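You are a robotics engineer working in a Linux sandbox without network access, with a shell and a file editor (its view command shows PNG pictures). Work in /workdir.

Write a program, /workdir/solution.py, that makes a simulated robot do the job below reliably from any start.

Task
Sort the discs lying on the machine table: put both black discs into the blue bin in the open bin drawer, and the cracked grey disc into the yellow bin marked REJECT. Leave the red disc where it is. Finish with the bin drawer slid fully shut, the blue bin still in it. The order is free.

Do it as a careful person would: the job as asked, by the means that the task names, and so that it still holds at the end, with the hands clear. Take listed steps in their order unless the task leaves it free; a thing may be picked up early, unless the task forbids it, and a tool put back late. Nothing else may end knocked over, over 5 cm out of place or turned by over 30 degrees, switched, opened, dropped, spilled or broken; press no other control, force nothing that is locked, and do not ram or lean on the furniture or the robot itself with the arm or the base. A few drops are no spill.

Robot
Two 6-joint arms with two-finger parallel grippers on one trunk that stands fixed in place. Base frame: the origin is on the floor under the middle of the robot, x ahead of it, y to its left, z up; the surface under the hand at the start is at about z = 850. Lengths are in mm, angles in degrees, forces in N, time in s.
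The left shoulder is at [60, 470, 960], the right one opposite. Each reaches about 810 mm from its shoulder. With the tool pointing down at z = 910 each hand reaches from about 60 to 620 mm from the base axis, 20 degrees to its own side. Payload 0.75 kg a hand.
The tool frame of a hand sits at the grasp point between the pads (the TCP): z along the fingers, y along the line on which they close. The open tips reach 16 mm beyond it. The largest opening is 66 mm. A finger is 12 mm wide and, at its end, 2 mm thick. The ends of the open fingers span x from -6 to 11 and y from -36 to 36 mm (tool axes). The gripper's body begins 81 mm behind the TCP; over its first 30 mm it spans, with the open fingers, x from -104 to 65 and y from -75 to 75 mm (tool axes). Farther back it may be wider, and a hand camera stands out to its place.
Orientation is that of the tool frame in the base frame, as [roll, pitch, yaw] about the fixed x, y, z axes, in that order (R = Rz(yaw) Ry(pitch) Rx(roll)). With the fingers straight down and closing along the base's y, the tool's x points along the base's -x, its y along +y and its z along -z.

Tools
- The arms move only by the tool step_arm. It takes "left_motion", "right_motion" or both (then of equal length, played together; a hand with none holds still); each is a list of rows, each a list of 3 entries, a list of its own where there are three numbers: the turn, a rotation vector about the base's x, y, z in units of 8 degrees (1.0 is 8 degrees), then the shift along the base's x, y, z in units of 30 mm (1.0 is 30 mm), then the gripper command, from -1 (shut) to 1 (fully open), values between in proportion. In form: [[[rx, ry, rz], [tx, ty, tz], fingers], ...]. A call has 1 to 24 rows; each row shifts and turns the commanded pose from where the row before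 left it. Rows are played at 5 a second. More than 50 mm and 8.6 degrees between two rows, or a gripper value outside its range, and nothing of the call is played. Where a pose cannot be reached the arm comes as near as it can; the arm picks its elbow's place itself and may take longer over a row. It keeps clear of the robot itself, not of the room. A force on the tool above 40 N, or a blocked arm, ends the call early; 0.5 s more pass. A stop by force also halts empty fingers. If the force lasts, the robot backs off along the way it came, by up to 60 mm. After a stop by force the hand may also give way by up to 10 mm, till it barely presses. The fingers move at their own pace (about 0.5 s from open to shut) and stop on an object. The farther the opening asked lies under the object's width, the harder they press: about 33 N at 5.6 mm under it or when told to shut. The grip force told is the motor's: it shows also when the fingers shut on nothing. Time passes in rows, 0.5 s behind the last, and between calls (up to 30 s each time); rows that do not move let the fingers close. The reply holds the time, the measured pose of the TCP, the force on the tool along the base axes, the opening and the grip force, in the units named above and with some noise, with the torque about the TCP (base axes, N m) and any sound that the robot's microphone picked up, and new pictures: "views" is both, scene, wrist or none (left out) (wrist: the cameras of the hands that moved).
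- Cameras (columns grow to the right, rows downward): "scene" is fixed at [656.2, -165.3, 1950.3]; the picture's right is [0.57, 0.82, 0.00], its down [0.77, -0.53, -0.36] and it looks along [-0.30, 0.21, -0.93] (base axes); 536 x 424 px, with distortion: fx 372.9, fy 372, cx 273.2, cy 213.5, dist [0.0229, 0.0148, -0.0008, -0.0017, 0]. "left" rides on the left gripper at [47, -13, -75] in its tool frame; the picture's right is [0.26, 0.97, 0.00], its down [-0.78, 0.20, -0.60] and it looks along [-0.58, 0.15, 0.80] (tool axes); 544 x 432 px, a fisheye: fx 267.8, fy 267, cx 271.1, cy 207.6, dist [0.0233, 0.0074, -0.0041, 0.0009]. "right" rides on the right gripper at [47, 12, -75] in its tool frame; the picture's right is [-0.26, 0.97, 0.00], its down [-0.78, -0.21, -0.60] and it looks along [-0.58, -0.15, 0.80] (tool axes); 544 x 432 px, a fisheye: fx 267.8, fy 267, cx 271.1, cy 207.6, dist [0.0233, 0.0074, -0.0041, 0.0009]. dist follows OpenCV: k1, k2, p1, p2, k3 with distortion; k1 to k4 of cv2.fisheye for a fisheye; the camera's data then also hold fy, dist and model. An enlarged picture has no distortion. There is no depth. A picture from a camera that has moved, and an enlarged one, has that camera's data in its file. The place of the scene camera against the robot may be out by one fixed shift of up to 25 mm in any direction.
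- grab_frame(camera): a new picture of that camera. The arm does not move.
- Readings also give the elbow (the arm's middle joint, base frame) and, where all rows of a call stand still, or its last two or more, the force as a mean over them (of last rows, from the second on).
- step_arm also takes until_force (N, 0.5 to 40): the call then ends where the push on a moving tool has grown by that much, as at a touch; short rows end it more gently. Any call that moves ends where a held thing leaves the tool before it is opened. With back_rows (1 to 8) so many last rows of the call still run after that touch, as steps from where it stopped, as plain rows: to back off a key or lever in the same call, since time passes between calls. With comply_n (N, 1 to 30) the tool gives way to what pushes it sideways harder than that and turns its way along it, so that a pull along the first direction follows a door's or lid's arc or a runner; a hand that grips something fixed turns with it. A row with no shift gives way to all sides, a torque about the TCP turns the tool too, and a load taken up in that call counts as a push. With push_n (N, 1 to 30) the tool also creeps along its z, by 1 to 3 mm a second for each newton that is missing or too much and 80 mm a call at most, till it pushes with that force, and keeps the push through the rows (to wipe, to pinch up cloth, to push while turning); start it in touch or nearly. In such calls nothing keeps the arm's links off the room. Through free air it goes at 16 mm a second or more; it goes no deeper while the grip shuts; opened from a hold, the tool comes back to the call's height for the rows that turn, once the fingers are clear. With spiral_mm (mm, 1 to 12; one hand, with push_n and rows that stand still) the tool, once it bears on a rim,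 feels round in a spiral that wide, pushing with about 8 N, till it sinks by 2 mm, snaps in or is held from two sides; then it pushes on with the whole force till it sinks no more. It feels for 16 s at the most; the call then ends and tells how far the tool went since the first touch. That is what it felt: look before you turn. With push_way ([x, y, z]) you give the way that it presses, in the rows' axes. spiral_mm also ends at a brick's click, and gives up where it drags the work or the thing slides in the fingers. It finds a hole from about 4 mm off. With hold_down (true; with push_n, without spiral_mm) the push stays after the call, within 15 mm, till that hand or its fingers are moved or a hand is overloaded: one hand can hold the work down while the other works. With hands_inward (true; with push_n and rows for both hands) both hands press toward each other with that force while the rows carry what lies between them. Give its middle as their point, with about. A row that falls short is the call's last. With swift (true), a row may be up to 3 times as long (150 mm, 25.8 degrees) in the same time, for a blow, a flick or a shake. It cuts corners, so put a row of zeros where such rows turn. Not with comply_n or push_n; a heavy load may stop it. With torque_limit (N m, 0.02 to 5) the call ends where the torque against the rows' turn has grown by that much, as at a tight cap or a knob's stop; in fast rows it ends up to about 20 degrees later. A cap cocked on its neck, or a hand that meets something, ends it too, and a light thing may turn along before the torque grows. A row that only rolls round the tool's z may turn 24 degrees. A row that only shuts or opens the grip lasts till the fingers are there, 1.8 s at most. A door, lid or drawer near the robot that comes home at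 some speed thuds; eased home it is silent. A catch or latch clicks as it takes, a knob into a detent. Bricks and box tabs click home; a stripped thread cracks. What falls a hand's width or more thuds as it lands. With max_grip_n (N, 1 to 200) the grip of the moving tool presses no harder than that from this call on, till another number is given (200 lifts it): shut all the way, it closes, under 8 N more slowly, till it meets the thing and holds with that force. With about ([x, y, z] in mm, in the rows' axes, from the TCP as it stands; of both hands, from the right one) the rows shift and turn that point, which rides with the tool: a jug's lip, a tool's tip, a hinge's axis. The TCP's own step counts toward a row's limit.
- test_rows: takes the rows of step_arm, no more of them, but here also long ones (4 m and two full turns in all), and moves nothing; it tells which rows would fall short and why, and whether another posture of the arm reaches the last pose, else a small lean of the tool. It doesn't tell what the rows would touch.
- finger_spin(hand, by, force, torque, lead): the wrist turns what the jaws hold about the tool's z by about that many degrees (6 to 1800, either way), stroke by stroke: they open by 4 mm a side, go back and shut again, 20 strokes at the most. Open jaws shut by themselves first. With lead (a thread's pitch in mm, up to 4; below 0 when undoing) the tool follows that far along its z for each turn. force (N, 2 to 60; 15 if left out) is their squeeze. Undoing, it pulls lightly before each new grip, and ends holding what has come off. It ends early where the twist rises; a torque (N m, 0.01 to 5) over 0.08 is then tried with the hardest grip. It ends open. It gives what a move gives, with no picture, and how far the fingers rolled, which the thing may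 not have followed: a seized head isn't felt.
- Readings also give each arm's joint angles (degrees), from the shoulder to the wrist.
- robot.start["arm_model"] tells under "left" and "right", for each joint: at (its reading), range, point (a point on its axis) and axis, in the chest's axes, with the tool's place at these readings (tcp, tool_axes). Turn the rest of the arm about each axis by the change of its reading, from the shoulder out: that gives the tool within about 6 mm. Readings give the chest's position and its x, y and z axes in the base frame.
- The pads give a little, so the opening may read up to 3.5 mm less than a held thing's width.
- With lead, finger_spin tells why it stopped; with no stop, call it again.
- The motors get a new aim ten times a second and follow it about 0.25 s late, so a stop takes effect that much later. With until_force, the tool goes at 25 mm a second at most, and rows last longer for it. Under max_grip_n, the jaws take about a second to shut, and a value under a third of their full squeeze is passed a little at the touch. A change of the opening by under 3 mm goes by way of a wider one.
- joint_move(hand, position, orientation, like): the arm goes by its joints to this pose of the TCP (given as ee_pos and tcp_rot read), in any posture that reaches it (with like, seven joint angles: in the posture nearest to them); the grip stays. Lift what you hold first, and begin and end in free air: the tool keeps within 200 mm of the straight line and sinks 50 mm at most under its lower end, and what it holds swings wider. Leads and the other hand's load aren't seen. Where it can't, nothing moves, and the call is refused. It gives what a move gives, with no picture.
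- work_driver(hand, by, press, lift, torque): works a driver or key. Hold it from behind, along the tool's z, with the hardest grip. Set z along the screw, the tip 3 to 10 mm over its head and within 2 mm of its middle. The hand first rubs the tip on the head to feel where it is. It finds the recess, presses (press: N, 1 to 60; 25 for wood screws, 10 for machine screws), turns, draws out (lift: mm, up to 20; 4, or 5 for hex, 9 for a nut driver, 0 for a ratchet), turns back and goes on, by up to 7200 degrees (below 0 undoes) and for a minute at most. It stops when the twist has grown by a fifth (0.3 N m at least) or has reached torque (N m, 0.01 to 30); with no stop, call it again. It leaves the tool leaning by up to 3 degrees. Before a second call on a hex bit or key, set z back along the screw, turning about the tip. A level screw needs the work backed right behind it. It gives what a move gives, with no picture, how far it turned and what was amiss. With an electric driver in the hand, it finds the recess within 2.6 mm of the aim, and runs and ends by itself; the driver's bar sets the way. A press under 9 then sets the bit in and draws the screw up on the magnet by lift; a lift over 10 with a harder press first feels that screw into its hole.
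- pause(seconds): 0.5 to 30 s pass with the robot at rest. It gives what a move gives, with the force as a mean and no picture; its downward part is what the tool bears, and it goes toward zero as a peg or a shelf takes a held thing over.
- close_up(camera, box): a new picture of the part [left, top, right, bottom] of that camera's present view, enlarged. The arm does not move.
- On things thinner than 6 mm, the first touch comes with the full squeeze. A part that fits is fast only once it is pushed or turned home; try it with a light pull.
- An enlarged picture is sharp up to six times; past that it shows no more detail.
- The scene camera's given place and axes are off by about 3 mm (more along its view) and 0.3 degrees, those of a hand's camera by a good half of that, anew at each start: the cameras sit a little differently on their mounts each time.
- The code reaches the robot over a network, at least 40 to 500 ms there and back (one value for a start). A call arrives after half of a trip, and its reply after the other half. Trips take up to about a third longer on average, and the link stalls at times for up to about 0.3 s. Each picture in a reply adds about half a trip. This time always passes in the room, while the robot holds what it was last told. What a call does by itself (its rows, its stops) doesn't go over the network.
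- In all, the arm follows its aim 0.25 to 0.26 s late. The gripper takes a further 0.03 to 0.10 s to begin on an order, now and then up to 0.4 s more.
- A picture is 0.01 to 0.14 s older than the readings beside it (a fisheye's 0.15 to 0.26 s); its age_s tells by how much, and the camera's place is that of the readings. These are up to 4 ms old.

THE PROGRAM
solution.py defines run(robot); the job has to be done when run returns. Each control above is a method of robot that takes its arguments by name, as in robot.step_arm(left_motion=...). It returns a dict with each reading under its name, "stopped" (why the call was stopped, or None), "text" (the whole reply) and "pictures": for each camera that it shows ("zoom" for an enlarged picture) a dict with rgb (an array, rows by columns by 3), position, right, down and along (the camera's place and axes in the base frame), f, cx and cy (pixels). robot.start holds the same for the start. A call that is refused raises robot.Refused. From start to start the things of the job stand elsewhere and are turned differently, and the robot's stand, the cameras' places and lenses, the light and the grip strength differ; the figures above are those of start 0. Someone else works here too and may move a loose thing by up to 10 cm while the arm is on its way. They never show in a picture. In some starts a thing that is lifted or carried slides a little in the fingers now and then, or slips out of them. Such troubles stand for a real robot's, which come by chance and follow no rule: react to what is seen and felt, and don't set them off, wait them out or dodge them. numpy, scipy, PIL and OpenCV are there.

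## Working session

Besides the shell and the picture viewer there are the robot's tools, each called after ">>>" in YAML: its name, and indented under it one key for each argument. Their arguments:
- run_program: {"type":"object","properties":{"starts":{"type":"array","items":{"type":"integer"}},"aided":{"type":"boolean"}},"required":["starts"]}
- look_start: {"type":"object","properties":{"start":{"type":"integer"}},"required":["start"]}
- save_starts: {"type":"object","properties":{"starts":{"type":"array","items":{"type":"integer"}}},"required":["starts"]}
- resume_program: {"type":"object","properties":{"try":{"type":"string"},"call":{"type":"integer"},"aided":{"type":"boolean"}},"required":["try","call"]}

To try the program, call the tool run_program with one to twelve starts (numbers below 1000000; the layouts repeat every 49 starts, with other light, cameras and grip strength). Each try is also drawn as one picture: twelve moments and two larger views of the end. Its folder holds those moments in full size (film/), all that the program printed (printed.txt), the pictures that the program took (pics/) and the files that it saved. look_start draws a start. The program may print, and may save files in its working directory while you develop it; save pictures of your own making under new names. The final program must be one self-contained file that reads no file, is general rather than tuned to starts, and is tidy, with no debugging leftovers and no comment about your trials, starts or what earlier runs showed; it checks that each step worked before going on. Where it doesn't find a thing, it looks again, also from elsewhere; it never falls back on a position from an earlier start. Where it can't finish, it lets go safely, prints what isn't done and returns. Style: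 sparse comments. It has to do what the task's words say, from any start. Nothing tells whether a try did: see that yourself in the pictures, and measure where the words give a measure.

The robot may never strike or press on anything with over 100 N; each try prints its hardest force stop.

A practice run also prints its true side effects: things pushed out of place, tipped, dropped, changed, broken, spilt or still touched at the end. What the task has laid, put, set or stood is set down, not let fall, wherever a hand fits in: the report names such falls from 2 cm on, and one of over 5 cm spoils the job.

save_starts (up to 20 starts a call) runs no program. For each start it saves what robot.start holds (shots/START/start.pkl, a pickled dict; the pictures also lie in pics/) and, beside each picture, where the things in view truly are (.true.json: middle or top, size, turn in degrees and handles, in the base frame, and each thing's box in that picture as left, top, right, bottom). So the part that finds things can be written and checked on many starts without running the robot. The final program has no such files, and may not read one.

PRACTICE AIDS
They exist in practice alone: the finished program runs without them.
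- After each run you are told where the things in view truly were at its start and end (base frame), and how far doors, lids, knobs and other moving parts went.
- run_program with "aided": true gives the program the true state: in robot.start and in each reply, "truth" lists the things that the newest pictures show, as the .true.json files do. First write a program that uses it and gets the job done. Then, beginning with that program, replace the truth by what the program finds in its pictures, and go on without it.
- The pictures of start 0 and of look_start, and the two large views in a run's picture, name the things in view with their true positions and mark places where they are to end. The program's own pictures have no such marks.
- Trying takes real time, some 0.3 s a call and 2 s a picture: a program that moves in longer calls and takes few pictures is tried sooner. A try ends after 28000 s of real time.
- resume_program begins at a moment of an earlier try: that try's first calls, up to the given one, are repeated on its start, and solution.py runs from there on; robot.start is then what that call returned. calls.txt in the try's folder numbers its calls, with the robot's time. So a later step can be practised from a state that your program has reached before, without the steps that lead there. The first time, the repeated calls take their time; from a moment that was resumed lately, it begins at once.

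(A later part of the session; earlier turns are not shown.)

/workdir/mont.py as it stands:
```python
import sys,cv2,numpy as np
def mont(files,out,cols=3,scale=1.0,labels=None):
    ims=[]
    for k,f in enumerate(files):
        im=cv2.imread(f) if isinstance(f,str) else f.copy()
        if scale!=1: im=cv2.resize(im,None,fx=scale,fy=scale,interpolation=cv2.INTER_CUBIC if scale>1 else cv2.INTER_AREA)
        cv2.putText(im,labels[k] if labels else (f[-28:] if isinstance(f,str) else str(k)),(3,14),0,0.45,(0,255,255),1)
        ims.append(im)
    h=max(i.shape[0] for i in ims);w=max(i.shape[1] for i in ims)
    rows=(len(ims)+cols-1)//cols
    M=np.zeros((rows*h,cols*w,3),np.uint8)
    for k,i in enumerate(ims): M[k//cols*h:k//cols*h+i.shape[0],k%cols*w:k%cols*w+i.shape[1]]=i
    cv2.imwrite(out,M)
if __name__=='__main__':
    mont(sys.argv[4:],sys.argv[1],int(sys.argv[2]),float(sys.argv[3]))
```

View /workdir/v/a.png

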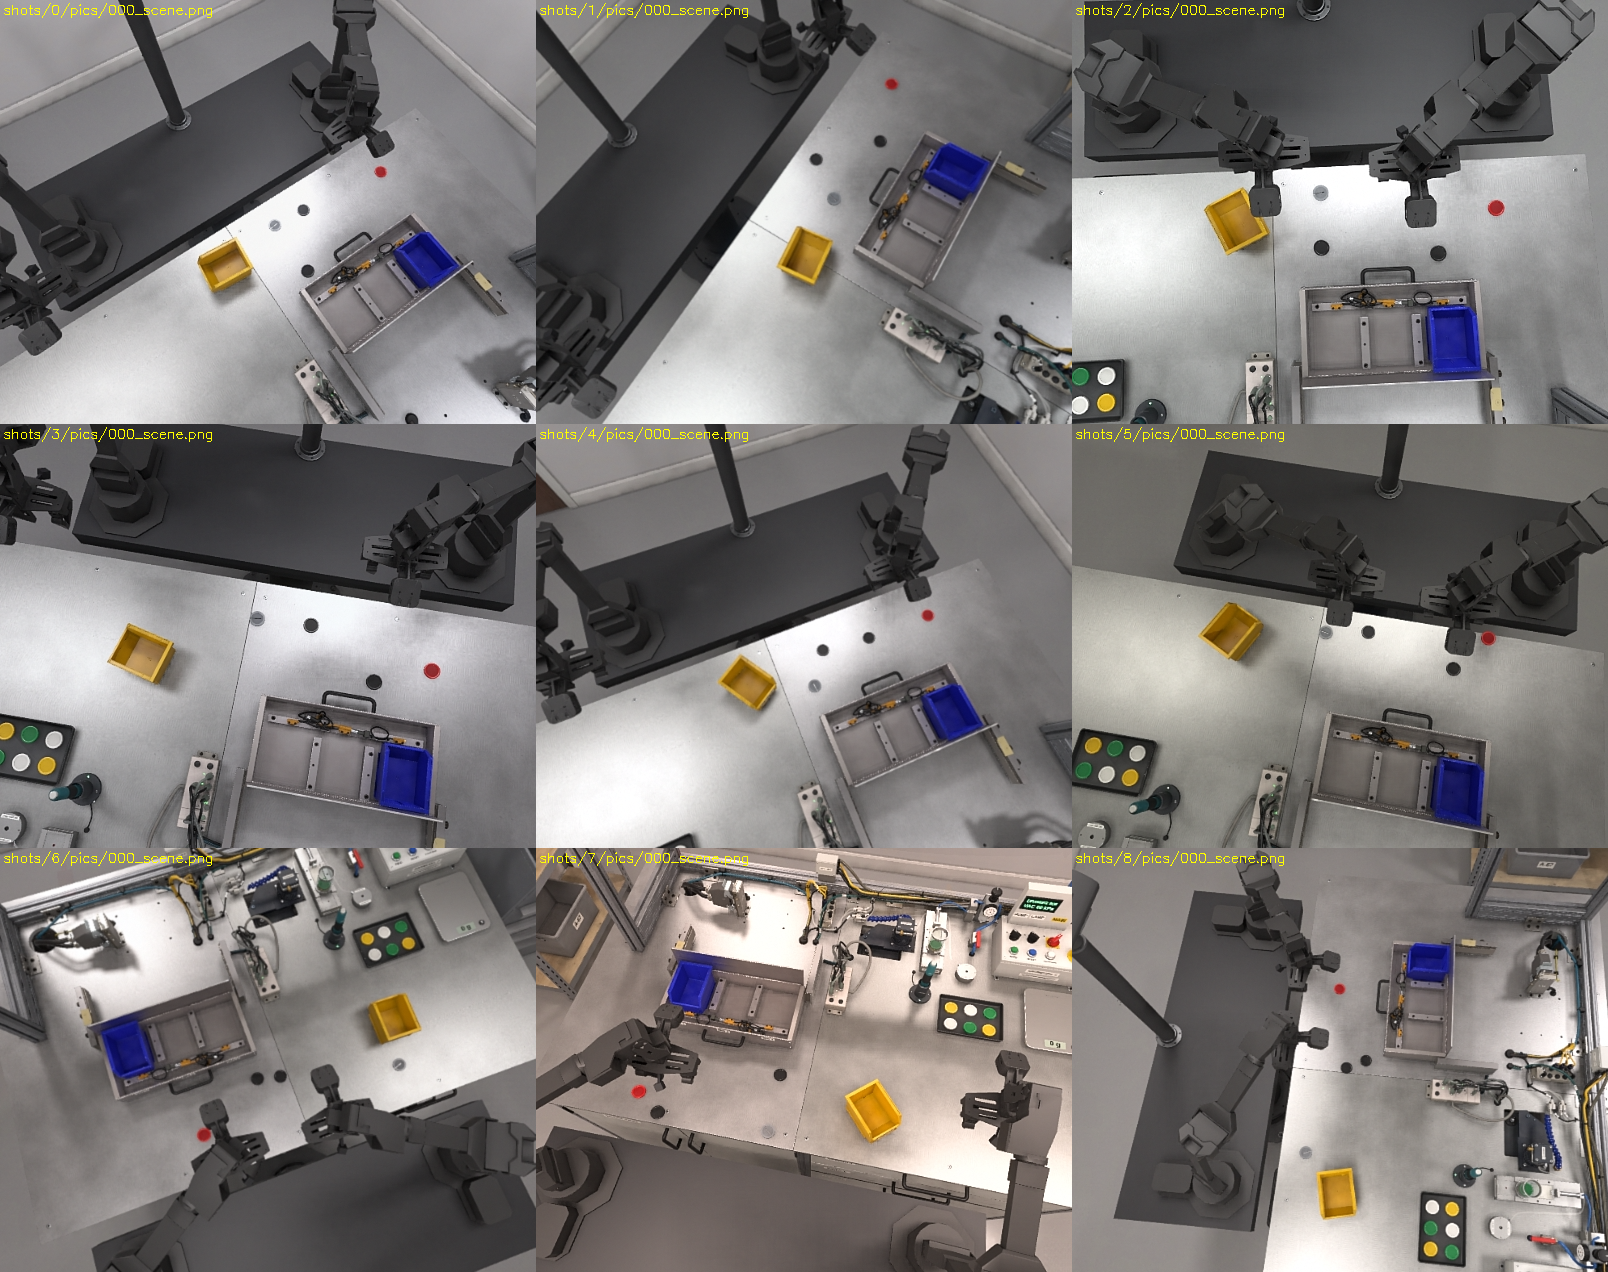

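View /workdir/v/b.png

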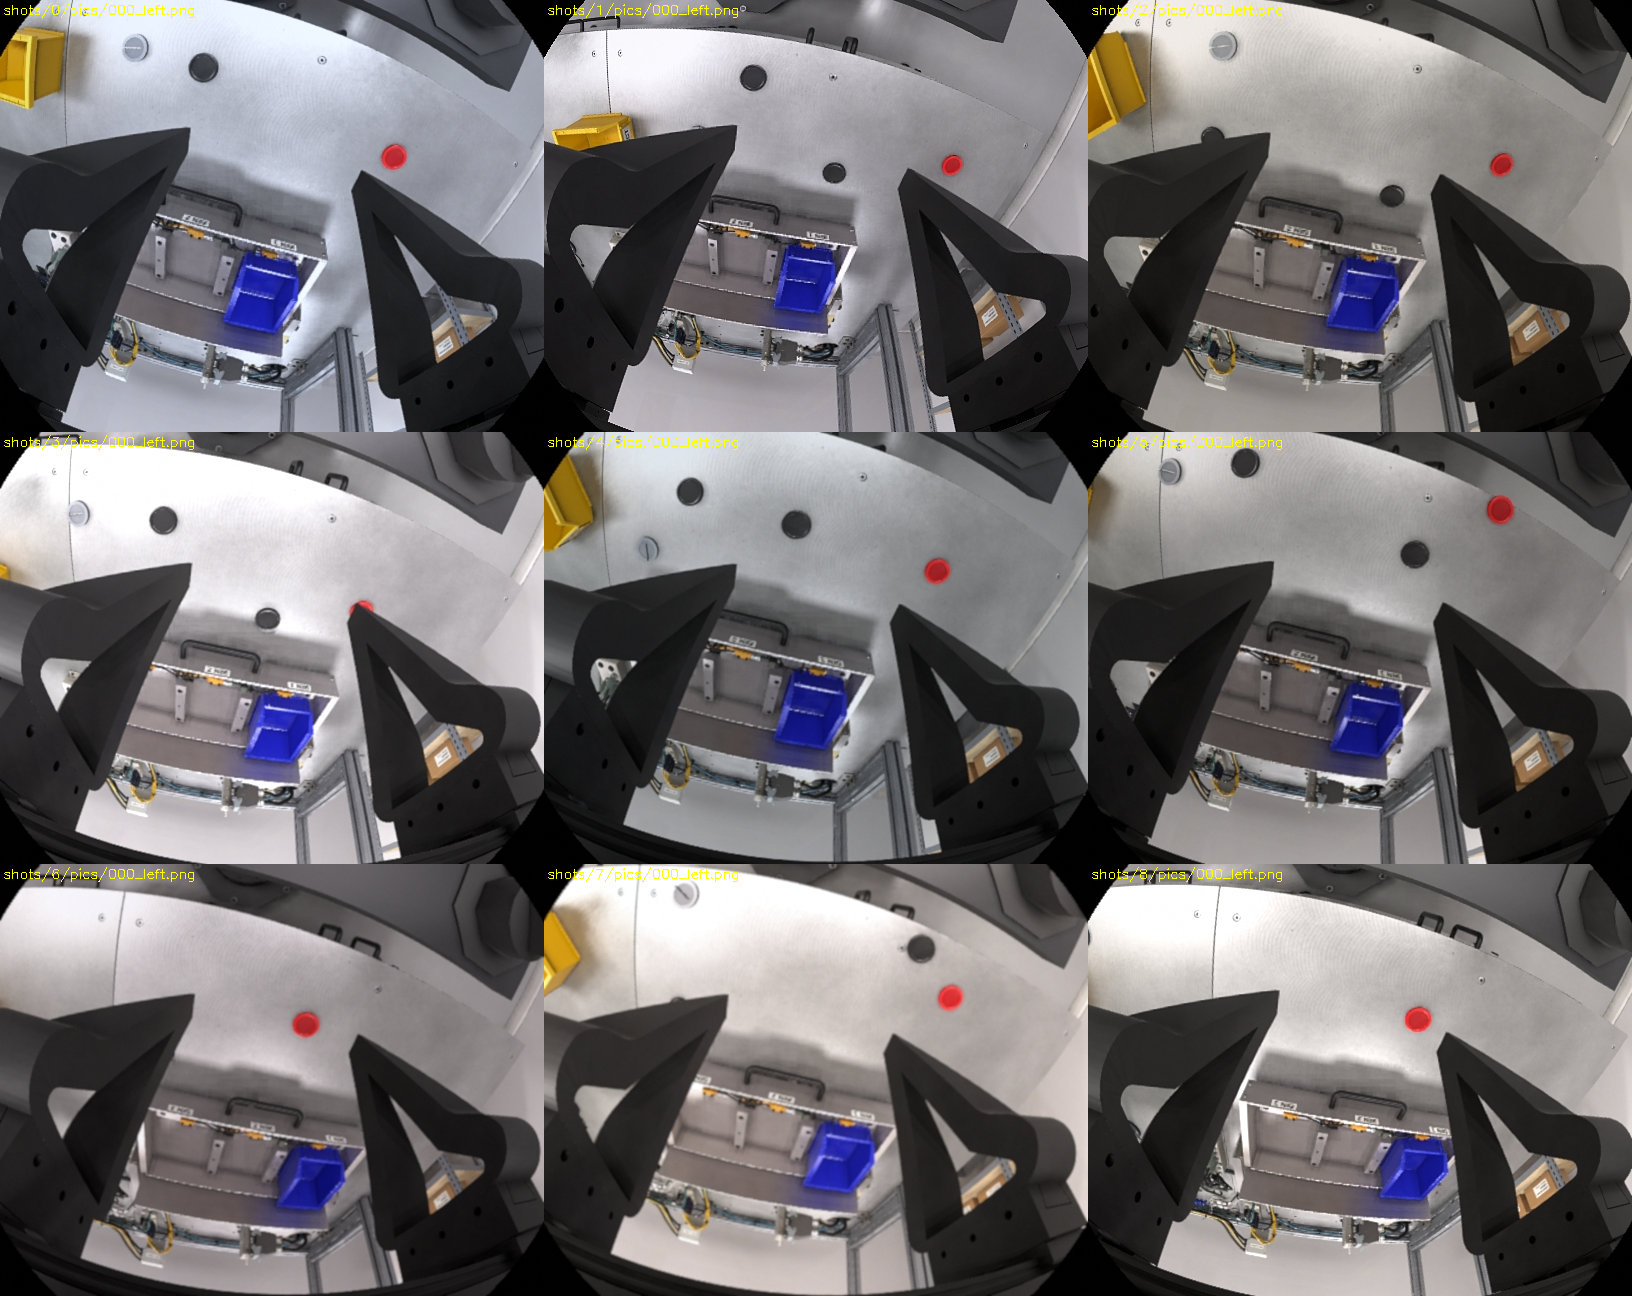

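```bash
cd /workdir; cat > lib.py <<'E'
import numpy as np,cv2,pickle,json
from scipy.spatial.transform import Rotation as Rot
from scipy.optimize import least_squares
class Cam:
    def __init__(s,p):
        s.p=p; s.rgb=p.get('rgb'); s.pos=np.array(p['position'],float)
        R=np.array([p['right'],p['down'],p['along']],float).T
        u,_,vt=np.linalg.svd(R); s.R=u@vt
        s.fx=p['f']; s.fy=p.get('fy',p['f']); s.cx=p['cx']; s.cy=p['cy']
        s.model=p.get('model'); s.d=np.array(p.get('dist',np.zeros(5)),float)
    def projc(s,c):
        c=np.asarray(c,float); x,y,z=c[...,0],c[...,1],c[...,2]
        if s.model=='fisheye':
            r=np.hypot(x,y)+1e-12; t=np.arctan2(r,z); t2=t*t; k=s.d
            g=t*(1+t2*(k[0]+t2*(k[1]+t2*(k[2]+t2*k[3]))))/r; a,b=x*g,y*g
        else:
            a,b=x/z,y/z; r2=a*a+b*b; k=s.d; g=1+r2*(k[0]+r2*(k[1]+r2*k[4]))
            a,b=a*g+2*k[2]*a*b+k[3]*(r2+2*a*a), b*g+k[2]*(r2+2*b*b)+2*k[3]*a*b
        return np.stack([s.fx*a+s.cx,s.fy*b+s.cy],-1)
    def proj(s,P): return s.projc((np.asarray(P,float)-s.pos)@s.R)
    def rayc(s,uv):
        uv=np.asarray(uv,float); a=(uv[...,0]-s.cx)/s.fx; b=(uv[...,1]-s.cy)/s.fy; k=s.d
        if s.model=='fisheye':
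            r=np.hypot(a,b)+1e-12; t=r.copy()
            for _ in range(10):
                t2=t*t; t=r/(1+t2*(k[0]+t2*(k[1]+t2*(k[2]+t2*k[3]))))
            return np.stack([a/r*np.sin(t),b/r*np.sin(t),np.cos(t)],-1)
        x,y=a,b
        for _ in range(10):
            r2=x*x+y*y; g=1+r2*(k[0]+r2*(k[1]+r2*k[4]))
            x,y=(a-2*k[2]*x*y-k[3]*(r2+2*x*x))/g,(b-k[2]*(r2+2*y*y)-2*k[3]*x*y)/g
        v=np.stack([x,y,np.ones_like(x)],-1); return v/np.linalg.norm(v,axis=-1,keepdims=True)
    def ray(s,uv): return s.rayc(uv)@s.R.T
    def onz(s,uv,z):
        r=s.ray(uv); return s.pos+r*((z-s.pos[2])/r[...,2])[...,None]
    def ortho(s,x0,x1,y0,y1,z,res):
        X,Y=np.meshgrid(np.arange(x0,x1,res),np.arange(y0,y1,res),indexing='ij')
        uv=s.proj(np.stack([X,Y,np.full_like(X,z,dtype=float)],-1)).astype(np.float32)
        return cv2.remap(s.rgb,uv[...,0],uv[...,1],cv2.INTER_CUBIC)
def load(i):
    s=pickle.load(open(f'/workdir/shots/{i}/start.pkl','rb'))
    t={c:json.load(open(f'/workdir/shots/{i}/pics/000_{c}.true.json'))['things'] for c in ('scene','left','right')}
    return s,t
def rpy(a): return Rot.from_euler('xyz',a,degrees=True).as_matrix()
def bgr(a): return np.ascontiguousarray(a[...,::-1])
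E
cat > e1.py <<'E'
from lib import *
np.set_printoptions(precision=1,suppress=True,linewidth=200)
for i in range(35):
    s,t=load(i)
    out=''
    for c in ('scene','left','right'):
        cam=Cam(s['pictures'][c])
        P=[];U=[]
        for x in t[c]:
            if 'disc' in x['name'] and 'box' in x:
                b=x['box']; P.append(x['centre']); U.append([(b[0]+b[2])/2,(b[1]+b[3])/2])
        if not P: continue
        P=np.array(P);U=np.array(U)
        out+=f' {c}: '+str((cam.proj(P)-U).mean(0))+str((cam.proj(P)-U).std(0))
    print(i,out)
E
python3 e1.py | head -14; python3 - <<'E'
import sys; sys.path.insert(0,'/workdir')
from lib import *
for i in range(0,35,3):
    s,t=load(i)
    for c in ('scene','left','right'):
        p=s['pictures'][c]; print(i,c,p['rgb'].shape,p['f'],p['cx'],p['cy'],end=' ')
        if c!='scene':
            R=rpy(s[c+'_tcp_rot']); print(np.round((p['position']-np.array(s[c+'_ee_pos']))@R,1),np.round(p['along']@R,3),end=' ')
    print()
E
```

```text
0  scene: [-4.6 -3.4][0.1 0.2] left: [-16.8  -7.6][3.8 7.3] right: [21.9  8.1][0.2 1.3]
1  scene: [1.1 2.3][0.1 0.5] left: [-6.6  6.2][1.9 2.9] right: [-6.5 15.4][0. 0.]
2  scene: [ 3.9 -5.6][0.5 0.4] left: [ 5.7 -1. ][0.7 3.6] right: [-8.7 -0.2][1.9 4.4]
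3  scene: [ 8.4 -3.6][0.9 0.3] left: [-0.   4.7][0.3 1.5] right: [-3.  12.8][1.7 0.9]
4  scene: [ 3.4 -7.2][0.1 0.3] left: [-11.   4.][1.1 3.2] right: [-7.1 -0.3][1.2 0.3]
5  scene: [-1.1 -9. ][0.2 0.1] left: [-5.9  2.9][1.1 4.6] right: [ 0.1 -3.8][1.4 1.9]
6  scene: [2.8 4.8][0.3 0.3] left: [9.9 1.2][3.8 5.8] right: [12.1  0.2][1.4 1.5]
7  scene: [-4.8  3. ][0.4 0.3] left: [-8.2  2.7][1.7 7.2] right: [8.8 3.8][0.1 0.6]
8  scene: [2.2 3.6][0.2 0.4] left: [0.9 4.2][0.9 0. ] right: [ 7.7 -9.9][1.3 1.8]
9  scene: [-9.5  2.2][0.4 0.7] left: [-5.2 -2.8][0.7 2.7] right: [-17.5 -31.2][0. 0.]
10  scene: [-5.9 -4.9][0.2 0.3] left: [-15.4  -7.2][2.1 2.6] right: [  1.6 -14.5][4.9 1.5]
11  scene: [-4.6 -4. ][0.2 0.3] left: [8.4 4. ][0.6 0.9] right: [ 6.6 -3.3][ 5.4 11.3]
12  scene: [1.1 2.7][0.6 0.8] left: [ 2.7 -3.5][4.9 4.6] right: [-7.2  9.8][4.6 7.4]
13  scene: [-5.1  2.5][0.5 0.4] left: [6.  5.1][1.  1.6] right: [13.5 -1.8][1.  0.3]
0 scene (424, 536, 3) 372.9 273.2 213.5 0 left (432, 544, 3) 267.8 271.1 207.6 [ 47.1 -12.7 -74.7] [-0.577  0.152  0.803] 0 right (432, 544, 3) 267.8 271.1 207.6 [ 47.   12.5 -75.8] [-0.577 -0.153  0.802] 
3 scene (424, 536, 3) 446.9 273.2 213.5 3 left (432, 544, 3) 267.8 271.1 207.6 [ 47.5 -12.6 -74.5] [-0.576  0.152  0.803] 3 right (432, 544, 3) 267.8 271.1 207.6 [ 47.2  12.5 -75.9] [-0.577 -0.154  0.802] 
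6 scene (424, 536, 3) 378.5 273.2 213.5 6 left (432, 544, 3) 267.8 271.1 207.6 [ 47.3 -12.6 -74.8] [-0.577  0.154  0.802] 6 right (432, 544, 3) 267.8 271.1 207.6 [ 47.2  12.4 -75.7] [-0.577 -0.153  0.802] 
9 scene (424, 536, 3) 485.3 273.2 213.5 9 left (432, 544, 3) 267.8 271.1 207.6 [ 47.1 -12.6 -74.7] [-0.576  0.151  0.803] 9 right (432, 544, 3) 267.8 271.1 207.6 [ 47.2  12.6 -75.9] [-0.577 -0.154  0.802] 
12 scene (424, 536, 3) 355.1 273.2 213.5 12 left (432, 544, 3) 267.8 271.1 207.6 [ 47.2 -12.  -74.5] [-0.578  0.152  0.802] 12 right (432, 544, 3) 267.8 271.1 207.6 [ 47.1  12.6 -75.9] [-0.576 -0.154  0.802] 
15 scene (424, 536, 3) 562.7 273.2 213.5 15 left (432, 544, 3) 267.8 271.1 207.6 [ 47.4 -12.6 -74.8] [-0.578  0.153  0.802] 15 right (432, 544, 3) 267.8 271.1 207.6 [ 47.3  12.5 -76. ] [-0.579 -0.154  0.801] 
18 scene (424, 536, 3) 321.5 273.2 213.5 18 left (432, 544, 3) 267.8 271.1 207.6 [ 47.4 -12.7 -74.8] [-0.578  0.153  0.802] 18 right (432, 544, 3) 267.8 271.1 207.6 [ 47.   12.5 -75.8] [-0.577 -0.152  0.802] 
21 scene (424, 536, 3) 394.9 273.2 213.5 21 left (432, 544, 3) 267.8 271.1 207.6 [ 46.8 -12.5 -74.6] [-0.577  0.152  0.803] 21 right (432, 544, 3) 267.8 271.1 207.6 [ 47.1  12.2 -76.1] [-0.576 -0.153  0.803] 
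24 scene (424, 536, 3) 350.3 273.2 213.5 24 left (432, 544, 3) 267.8 271.1 207.6 [ 47.2 -12.7 -74.8] [-0.578  0.153  0.802] 24 right (432, 544, 3) 267.8 271.1 207.6 [ 47.2  12.8 -76. ] [-0.578 -0.152  0.802] 
27 scene (424, 536, 3) 427.4 273.2 213.5 27 left (432, 544, 3) 267.8 271.1 207.6 [ 47.  -12.8 -74.4] [-0.578  0.154  0.802] 27 right (432, 544, 3) 267.8 271.1 207.6 [ 47.   12.6 -76.2] [-0.577 -0.152  0.802] 
30 scene (424, 536, 3) 483.7 273.2 213.5 30 left (432, 544, 3) 267.8 271.1 207.6 [ 47.5 -12.7 -74.6] [-0.577  0.153  0.802] 30 right (432, 544, 3) 267.8 271.1 207.6 [ 47.   12.4 -75.6] [-0.577 -0.152  0.802] 
33 scene (424, 536, 3) 374.9 273.2 213.5 33 left (432, 544, 3) 267.8 271.1 207.6 [ 47.3 -12.7 -74. ] [-0.576  0.152  0.803] 33 right (432, 544, 3) 267.8 271.1 207.6 [ 47.3  12.2 -76. ] [-0.576 -0.152  0.803] 
```

```bash
cd /workdir; cat > probe_base.py <<'E'
import numpy as np, pickle
from scipy.spatial.transform import Rotation as Rot
np.set_printoptions(precision=1,suppress=True,linewidth=200)
LOG=[]
def rpy(a): return Rot.from_euler('xyz',a,degrees=True).as_matrix()
DOWN=np.diag([-1.,1,-1])
def orient(yaw=0,tilt=0):
    return Rot.from_euler('z',yaw,degrees=True).as_matrix()@Rot.from_euler('y',-tilt,degrees=True).as_matrix()@DOWN
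class A:
    def __init__(s,robot,side):
        s.r=robot;s.side=side;s.last=robot.start;s.p=s.pos();s.R=s.rot();s.g=1
    def pos(s): return np.array(s.last[s.side+'_ee_pos'])
    def rot(s): return rpy(s.last[s.side+'_tcp_rot'])
    def rows(s,p,R,g,step=30,hold=0):
        d=np.array(p,float)-s.p; w=np.degrees(Rot.from_matrix(R@s.R.T).as_rotvec())
        n=int(max(1,np.ceil(np.linalg.norm(d)/step),np.ceil(np.linalg.norm(w)/7)))
        return [[list(w/n/8),list(d/n/30),g]]*n+[[[0,0,0],[0,0,0],g]]*hold
    def go(s,p,R=None,g=None,step=30,hold=0,tag='',**k):
        R=s.R if R is None else R; s.g=s.g if g is None else g
        rows=s.rows(p,R,s.g,step,hold)
        for i in range(0,len(rows),24):
            kk=dict(k)
            if i+24<len(rows): kk.pop('views',None)
            s.last=s.r.step_arm(**{s.side+'_motion':rows[i:i+24]},**kk)
            if s.last['stopped']: break
        s.p=np.array(p,float);s.R=R
        L=s.last
        print(tag,s.side,'t',L['clock'],'cmd',s.p,'err',s.pos()-s.p,'rot',np.degrees(Rot.from_matrix(s.rot()@R.T).as_rotvec()),'F',L[s.side+'_ft_force'],'w',L[s.side+'_gripper_width'],L[s.side+'_finger_force'],L['stopped'])
        LOG.append((tag,L))
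        return L
def save(): pickle.dump(LOG,open('log.pkl','wb'))
def thing(robot,name): return [t for t in robot.start['truth'] if t['name']==name]
E
cat probe_base.py > solution.py; cat >> solution.py <<'E'
def run(robot):
    LOG.append(('start',robot.start))
    print(robot.start['truth'])
    for box in ([290,200,490,360],[185,225,265,305],[260,190,330,245],[385,220,470,300]):
        r=robot.close_up(camera='scene',box=box); LOG.append(('zoom',r))
    print(r['text'], {k:v for k,v in r['pictures']['zoom'].items() if k!='rgb'}, r['pictures']['zoom']['rgb'].shape)
    L=A(robot,'left');Rr=A(robot,'right')
    x,y=328,158
    for z in (1000,940,900):
        r=L.go([x,y,z],orient(),views='wrist',tag=f'z{z}')
    print(r['text'])
    r=robot.close_up(camera='left',box=[180,60,380,260]); LOG.append(('zoomL',r))
    print(r['text'], {k:v for k,v in r['pictures']['zoom'].items() if k!='rgb'}, r['pictures']['zoom']['rgb'].shape)
    L.go([x,y,900],hold=3,tag='hold')
    L.go([x,y,900],g=0.5,hold=3,tag='g.5',views='wrist')
    L.go([x,y,900],g=0.2,hold=3,tag='g.2',views='wrist')
    L.go([x,y,900],g=-1,hold=3,tag='g-1',views='wrist')
    L.go([x,y,900],g=1,hold=3,tag='g1')
    for z in (890,880,875,870,866,862,858,854,850):
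        L.go([x,y,z],tag=f'z{z}',hold=2)
    r=L.go([x,y,850],g=-1,hold=4,tag='close',views='both')
    r=L.go([x,y,900],tag='lift',views='both')
    r=L.go([x,y,1000],tag='lift',views='both')
    Rr.go([300,-200,1100],orient(60,40),tag='r')
    Rr.go([300,-80,1050],orient(80,40),tag='r',views='both')
    L.go([x,y,1000],orient(-45),tag='yaw',views='both')
    LOG.append(('r',robot.grab_frame(camera='right')))
    L.go([x,y,1000],orient(-90),tag='yaw',views='both')
    LOG.append(('r',robot.grab_frame(camera='right')))
    save()
E
```

```text
(no output)
```

>>> run_program:
  starts: [0]
  aided: true

```text
start 0: the program ran to its end; ended at 44 s after 31 calls; force stops 1, the hardest at 44 N; side effects: stock black is still touched; picture: runs/003_start0/film.png
truly, at the start (base frame, mm): black disc middle [495.0, 53.0, 852.0], turned 77.0 degrees; blue bin middle [663.0, 337.0, 902.0], turned -90.0 degrees; black disc middle [328.0, 158.0, 852.0], turned -112.0 degrees; grey disc middle [319.0, 54.0, 852.0], turned -84.0 degrees; parts bin middle [353.0, -143.0, 889.0], turned -5.0 degrees; bin drawer middle [649.0, 200.0, 884.0], slid to 170.0 (shut 0.0, open 170.0); red disc middle [362.0, 450.0, 852.0], turned -90.0 degrees
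truly, at the end (base frame, mm): black disc middle [495.0, 53.0, 852.0], turned 77.0 degrees; blue bin middle [663.0, 337.0, 902.0], turned -90.0 degrees; black disc middle [324.0, 153.0, 1003.0], turned 160.0 degrees; grey disc middle [319.0, 54.0, 852.0], turned -84.0 degrees; parts bin middle [353.0, -143.0, 889.0], turned -5.0 degrees; bin drawer middle [649.0, 200.0, 884.0], slid to 170.0 (shut 0.0, open 170.0); red disc middle [362.0, 450.0, 852.0], turned -90.0 degrees
truly, parts that move: bin drawer slides from 0 (shut) to 170 (open) mm: 170 at the start, 170 to 170 on the way, 170 at the end; second cupboard door turns from 0 (shut) to 110 (open) degrees: 0 at the start, 0 to 0 on the way, 0 at the end
1] F [1.0, -1.5, 5.3] w 66.0 0.0 None
g.5 left t 10.1 cmd [328. 158. 900.] err [-2.2  2.3  3.7] rot [-0.2 -0.5  0.1] F [2.1, -1.0, 5.8] w 50.1 0.0 None
g.2 left t 11.8 cmd [328. 158. 900.] err [-2.2  2.7  3.3] rot [-0.1 -0.5  0.1] F [1.4, 0.2, 4.5] w 40.2 0.0 None
g-1 left t 13.7 cmd [328. 158. 900.] err [-2.8  2.1  2.7] rot [-0.2 -0.4  0.1] F [1.7, -2.0, 5.9] w 0.0 25.8 None
g1 left t 15.8 cmd [328. 158. 900.] err [-2.7  2.6  2.3] rot [-0.1 -0.4  0.1] F [-0.4, 1.0, 3.2] w 65.5 0.0 None
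z890 left t 17.2 cmd [328. 158. 890.] err [-1.2  1.   4.7] rot [-0.2 -0.5  0.1] F [1.6, -2.3, 5.7] w 65.5 0.1 None
z880 left t 18.6 cmd [328. 158. 880.] err [-1.6  1.6  4.6] rot [-0.3 -0.5  0.1] F [2.7, -1.9, 5.5] w 65.5 0.0 None
z875 left t 19.9 cmd [328. 158. 875.] err [-1.4  1.2  4.5] rot [-0.2 -0.5  0.1] F [1.9, -2.1, 6.5] w 65.5 0.1 None
z870 left t 21.2 cmd [328. 158. 870.] err [-1.4  1.2  5.3] rot [-0.2 -0.5  0.1] F [1.4, -3.7, 5.5] w 65.5 0.1 None
z866 left t 22.6 cmd [328. 158. 866.] err [-2.1  2.1  5.4] rot [-0.3 -0.5  0.1] F [2.0, -3.3, 7.1] w 65.5 0.1 None
z862 left t 24.0 cmd [328. 158. 862.] err [-1.6  1.3  5.2] rot [-0.2 -0.5  0.1] F [0.5, -1.8, 5.2] w 65.5 0.1 None
z858 left t 25.4 cmd [328. 158. 858.] err [-1.   1.1  8.5] rot [-0.3 -0.6  0.2] F [1.6, -3.7, 15.6] w 66.0 0.9 None
z854 left t 26.9 cmd [328. 158. 854.] err [-0.9  1.  12.5] rot [-0.5 -0.8  0.4] F [1.7, -3.5, 22.8] w 66.1 1.2 None
z850 left t 28.4 cmd [328. 158. 850.] err [-0.7  1.  16.6] rot [-0.6 -1.   0.5] F [-0.1, -2.1, 30.1] w 66.1 1.5 None
close left t 29.3 cmd [328. 158. 850.] err [ 0.3  4.6 16.4] rot [-0.5 -1.1  1.3] F [0.5, -2.4, -0.9] w 59.0 0.0 stopped in row 1 (left hand): the force on the tool passed its limit at 44 N (the readings are from after the stop); the commanded pose is now the measured one
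lift left t 31.2 cmd [328. 158. 900.] err [-2.8  9.8  5.3] rot [1.  0.1 1.3] F [-0.4, 0.9, -9.2] w 38.4 33.4 None
lift left t 33.0 cmd [ 328.  158. 1000.] err [0.6 5.7 3.9] rot [1.  0.  1.4] F [-0.1, 0.6, -9.0] w 38.4 33.0 None
r right t 36.2 cmd [ 300. -200. 1100.] err [ 0.2 -3.5  2.9] rot [ 0.4 -0.1 -0.4] F [0.0, -0.5, 6.7] w 66.1 0.1 None
r right t 38.2 cmd [ 300.  -80. 1050.] err [-2.  -1.2 -2.5] rot [-0.3  0.6  0. ] F [-6.9, -8.4, -1.6] w 66.1 0.1 None
yaw left t 40.6 cmd [ 328.  158. 1000.] err [0.6 4.4 9.5] rot [-0.2  1.1  1.5] F [-3.9, 3.1, -7.3] w 38.4 33.1 None
yaw left t 43.4 cmd [ 328.  158. 1000.] err [ 0.5  5.  15.2] rot [-0.4  1.7  1.6] F [-9.6, 9.2, -7.2] w 38.4 32.8 None
```

```bash
cd /workdir; ls runs/003_start0 runs/003_start0/pics; head -c 5000 runs/003_start0/printed.txt | cut -c1-600 | tail -n +2; find . -name log.pkl
```

```text
runs/003_start0:
calls.txt
film
film.png
log.pkl
pics
printed.txt
solution.py

runs/003_start0/pics:
000_left.json
000_left.png
000_right.json
000_right.png
000_scene.json
000_scene.png
001_zoom.json
001_zoom.png
002_zoom.json
002_zoom.png
003_zoom.json
003_zoom.png
004_zoom.json
004_zoom.png
005_left.json
005_left.png
006_left.json
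006_left.png
007_left.json
007_left.png
009_zoom.json
009_zoom.png
011_left.json
011_left.png
012_left.json
012_left.png
014_left.json
014_left.png
028_left.json
028_left.png
028_scene.json
028_scene.png
029_left.json
029_left.png
029_scene.json
029_scene.png
030_left.json
030_left.png
030_scene.json
030_scene.png
032_right.json
032_right.png
032_scene.json
032_scene.png
033_left.json
033_left.png
033_scene.json
033_scene.png
034_right.json
034_right.png
035_left.json
035_left.png
035_scene.json
035_scene.png
036_right.json
036_right.png
5.26 times; it has an f, cx and cy of its own {'position': array([ 656.2, -165.3, 1950.3]), 'right': array([0.6, 0.8, 0. ]), 'down': array([ 0.8, -0.5, -0.4]), 'along': array([-0.3,  0.2, -0.9]), 'f': 1962.1, 'cx': -541.3, 'cy': -34.5, 'age_s': 0.077} (421, 536, 3)
z1000 left t 3.7 cmd [ 328.  158. 1000.] err [-0.6  3.2  5. ] rot [-0.3 -0.4  0.1] F [2.3, -1.2, 5.7] w 66.0 0.1 None
z940 left t 5.0 cmd [328. 158. 940.] err [-1.3  1.   5.6] rot [-0.3 -0.5  0.1] F [2.8, -0.9, 6.5] w 66.0 0.1 None
z900 left t 6.2 cmd [328. 158. 900.] err [-1.8  1.5  5.2] rot [-0.3 -0.5  0.1] F [1.9, -1.9, 6.3] w 66.0 0.1 None
clock: 6.2
left_ee_pos: [326.2, 159.5, 905.2]
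left_tcp_rot: [-179.7, 0.5, -179.9]
left_ft_force: [1.9, -1.9, 6.3]
left_moment: [0.27, 0.31, 0.02]
left_gripper_width: 66.0
left_finger_force: 0.1
left_joint angles: [49.5, 15.2, 0.0, 100.3, -0.2, 64.0, 49.5]
left_elbow: [146.0, 365.4, 1236.1]
right_ee_pos: [300.3, -470.2, 1158.5]
right_tcp_rot: [-179.9, -0.3, -179.9]
right_ft_force: [0.9, 0.2, 1.0]
right_moment: [-0.08, -0.03, 0.0]
right_gripper_width: 66.1
right_finger_force: 0.1
right_joint angles: [0.0, -19.3, 0.0, 90.8, -0.1, 108.9, -0.1]
right_elbow: [17.9, -472.5, 1264.6]
left joints allow a turn about the tool's z of: [220.0, -120.0]
chest position: [-0.1, 0.1, 960.0]
chest axes: [[1.0, 0.0, 0.0], [0.0, 1.0, 0.0], [0.0, 0.0, 1.0]]
2.34 times; it has an f, cx and cy of its own {'position': array([278.2, 147.3, 979.2]), 'right': array([-0.3,  1. , -0. ]), 'down': array([0.8, 0.2, 0.6]), 'along': array([ 0.6,  0.1, -0.8]), 'f': 625.8, 'cx': 245.1, 'cy': 409.3, 'age_s': 0.221} (544, 544, 3)
hold left t 8.3 cmd [328. 158. 900.] err [-2.3  2.1  4.2] rot [-0.2 -0.4  0.1] F [1.0, -1.5, 5.3] w 66.0 0.0 None
g.5 left t 10.1 cmd [328. 158. 900.] err [-2.2  2.3  3.7] rot [-0.2 -0.5  0.1] F [2.1, -1.0, 5.8] w 50.1 0.0 None
g.2 left t 11.8 cmd [328. 158. 900.] err [-2.2  2.7  3.3] rot [-0.1 -0.5  0.1] F [1.4, 0.2, 4.5] w 40.2 0.0 None
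g-1 left t 13.7 cmd [328. 158. 900.] err [-2.8  2.1  2.7] rot [-0.2 -0.4  0.1] F [1.7, -2.0, 5.9] w 0.0 25.8 None
g1 left t 15.8 cmd [328. 158. 900.] err [-2.7  2.6  2.3] rot [-0.1 -0.4  0.1] F [-0.4, 1.0, 3.2] w 65.5 0.0 None
z890 left t 17.2 cmd [328. 158. 890.] err [-1.2  1.   4.7] rot [-0.2 -0.5  0.1] F [1.6, -2.3, 5.7] w 65.5 0.1 None
z880 left t 18.6 cmd [328. 158. 880.] err [-1.6  1.6  4.6] rot [-0.3 -0.5  0.1] F [2.7, -1.9, 5.5] w 65.5 0.0 None
z875 left t 19.9 cmd [328. 158. 875.] err [-1.4  1.2  4.5] rot [-0.2 -0.5  0.1] F [1.9, -2.1, 6.5] w 65.5 0.1 None
z870 left t 21.2 cmd [328. 158. 870.] err [-1.4  1.2  5.3] rot [-0.2 -0.5  0.1] F [1.4, -3.7, 5.5] w 65.5 0.1 None
z866 left t 22.6 cmd [328. 158. 866.] err [-2.1  2.1  5.4] rot [-0.3 -0.5  0.1] F [2.0, -3.3, 7.1] w 65.5 0.1 None
z862 left t 24.0 cmd [328. 158. 862.] err [-1.6  1.3  5.2] rot [-0.2 -0.5  0.1] F [0.5, -1.8, 5.2] w 65.5 0.1 None
z858 left t 25.4 cmd [328. 158. 858.] err [-1.   1.1  8.5] rot [-0.3 -0.6  0.2] F [1.6, -3.7, 15.6] w 66.0 0.9 None
z854 left t 26.9 cmd [328. 158. 854.] err [-0.9  1.  12.5] rot [-0.5 -0.8  0.4] F [1.7, -3.5, 22.8] w 66.1 1.2 None
z850 left t 28.4 cmd [328. 158. 850.] err [-0.7  1.  16.6] rot [-0.6 -1.   0.5] F [-0.1, -2.1, 30.1] w 66.1 1.5 None
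close left t 29.3 cmd [328. 158. 850.] err [ 0.3  4.6 16.4] rot [-0.5 -1.1  1.3] F [0.5, -2.4, -0.9] w 59.0 0.0 stopped in row 1 (left hand): the force on the tool passed its limit at 44 N (the readings are from after the stop); the commanded pose is now the measured one
lift left t 31.2 cmd [328. 158. 900.] err [-2.8  9.8  5.3] rot [1.  0.1 1.3] F [-0.4, 0.9, -9.2] w 38.4 33.4 None
lift left t 33.0 cmd [ 328.  158. 1000.] err [0.6 5.7 3.9] rot [1.  0.  1.4] F [-0.1, 0.6, -9.0] w 38.4 33.0 None
r right t 36.2 cmd [ 300. -200. 1100.] err [ 0.2 -3.5  2.9] rot [ 0.4 -0.1 -0.4] F [0.0, -0.5, 6.7] w 66.1 0.1 None
r right t 38.2 cmd [ 300.  -80. 1050.] err [-2.  -1.2 -2.5] rot [-0.3  0.6  0. ] F [-6.9, -8.4, -1.6] w 66.1 0.1 None
yaw left t 40.6 cmd [ 328.  1
./runs/003_start0/log.pkl
```

View /workdir/runs/003_start0/film.png

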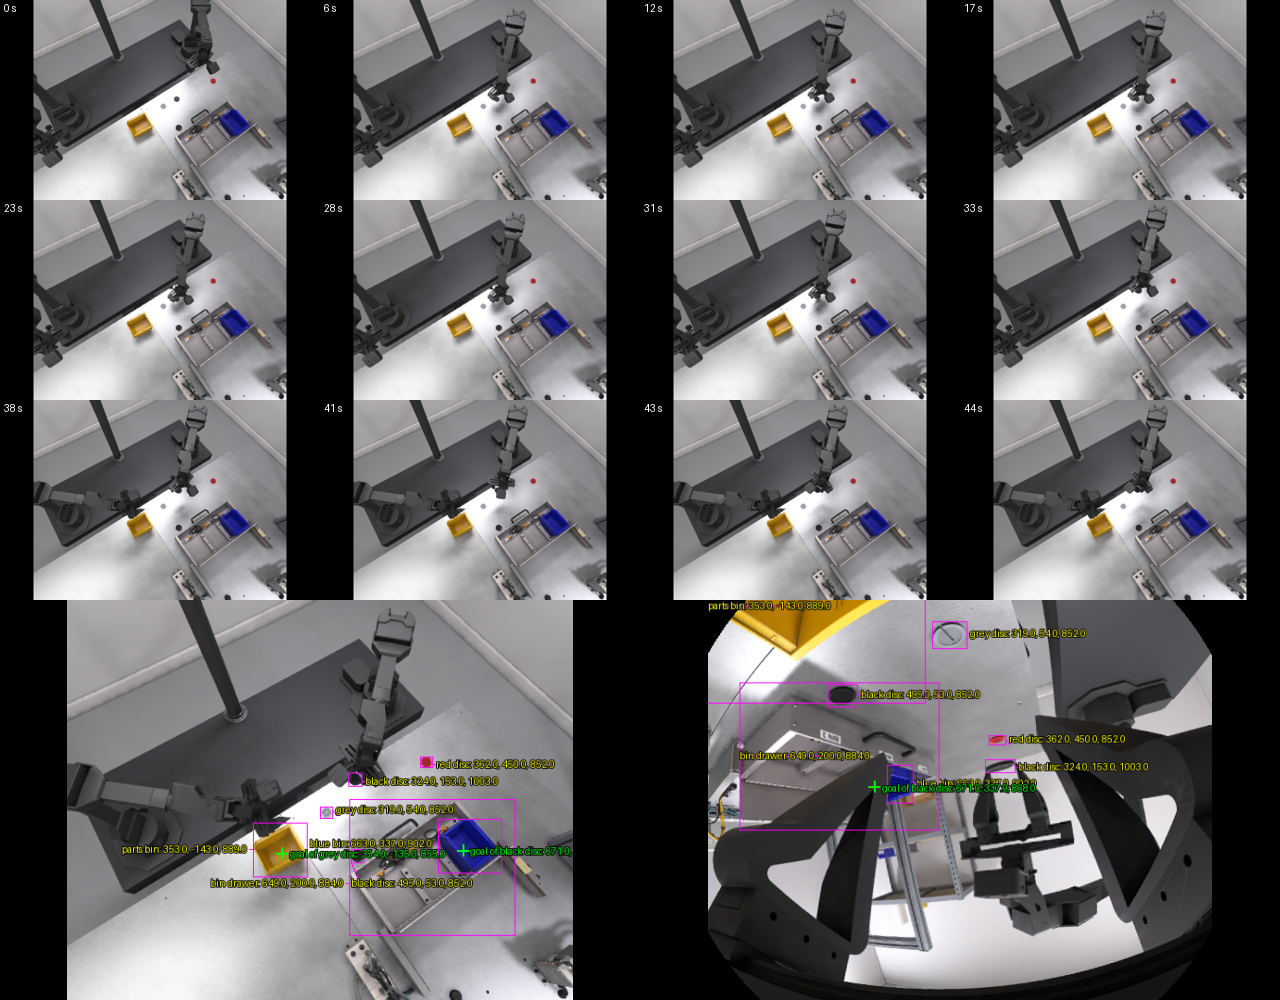

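```bash
cd /workdir; d=runs/003_start0/pics; python3 mont.py v/a.png 3 1 $d/001_zoom.png $d/002_zoom.png $d/004_zoom.png $d/006_left.png $d/007_left.png $d/009_zoom.png $d/012_left.png $d/028_left.png $d/030_left.png;  python3 mont.py v/b.png 3 1 $d/032_right.png $d/034_right.png $d/036_right.png
```

```text
(no output)
```

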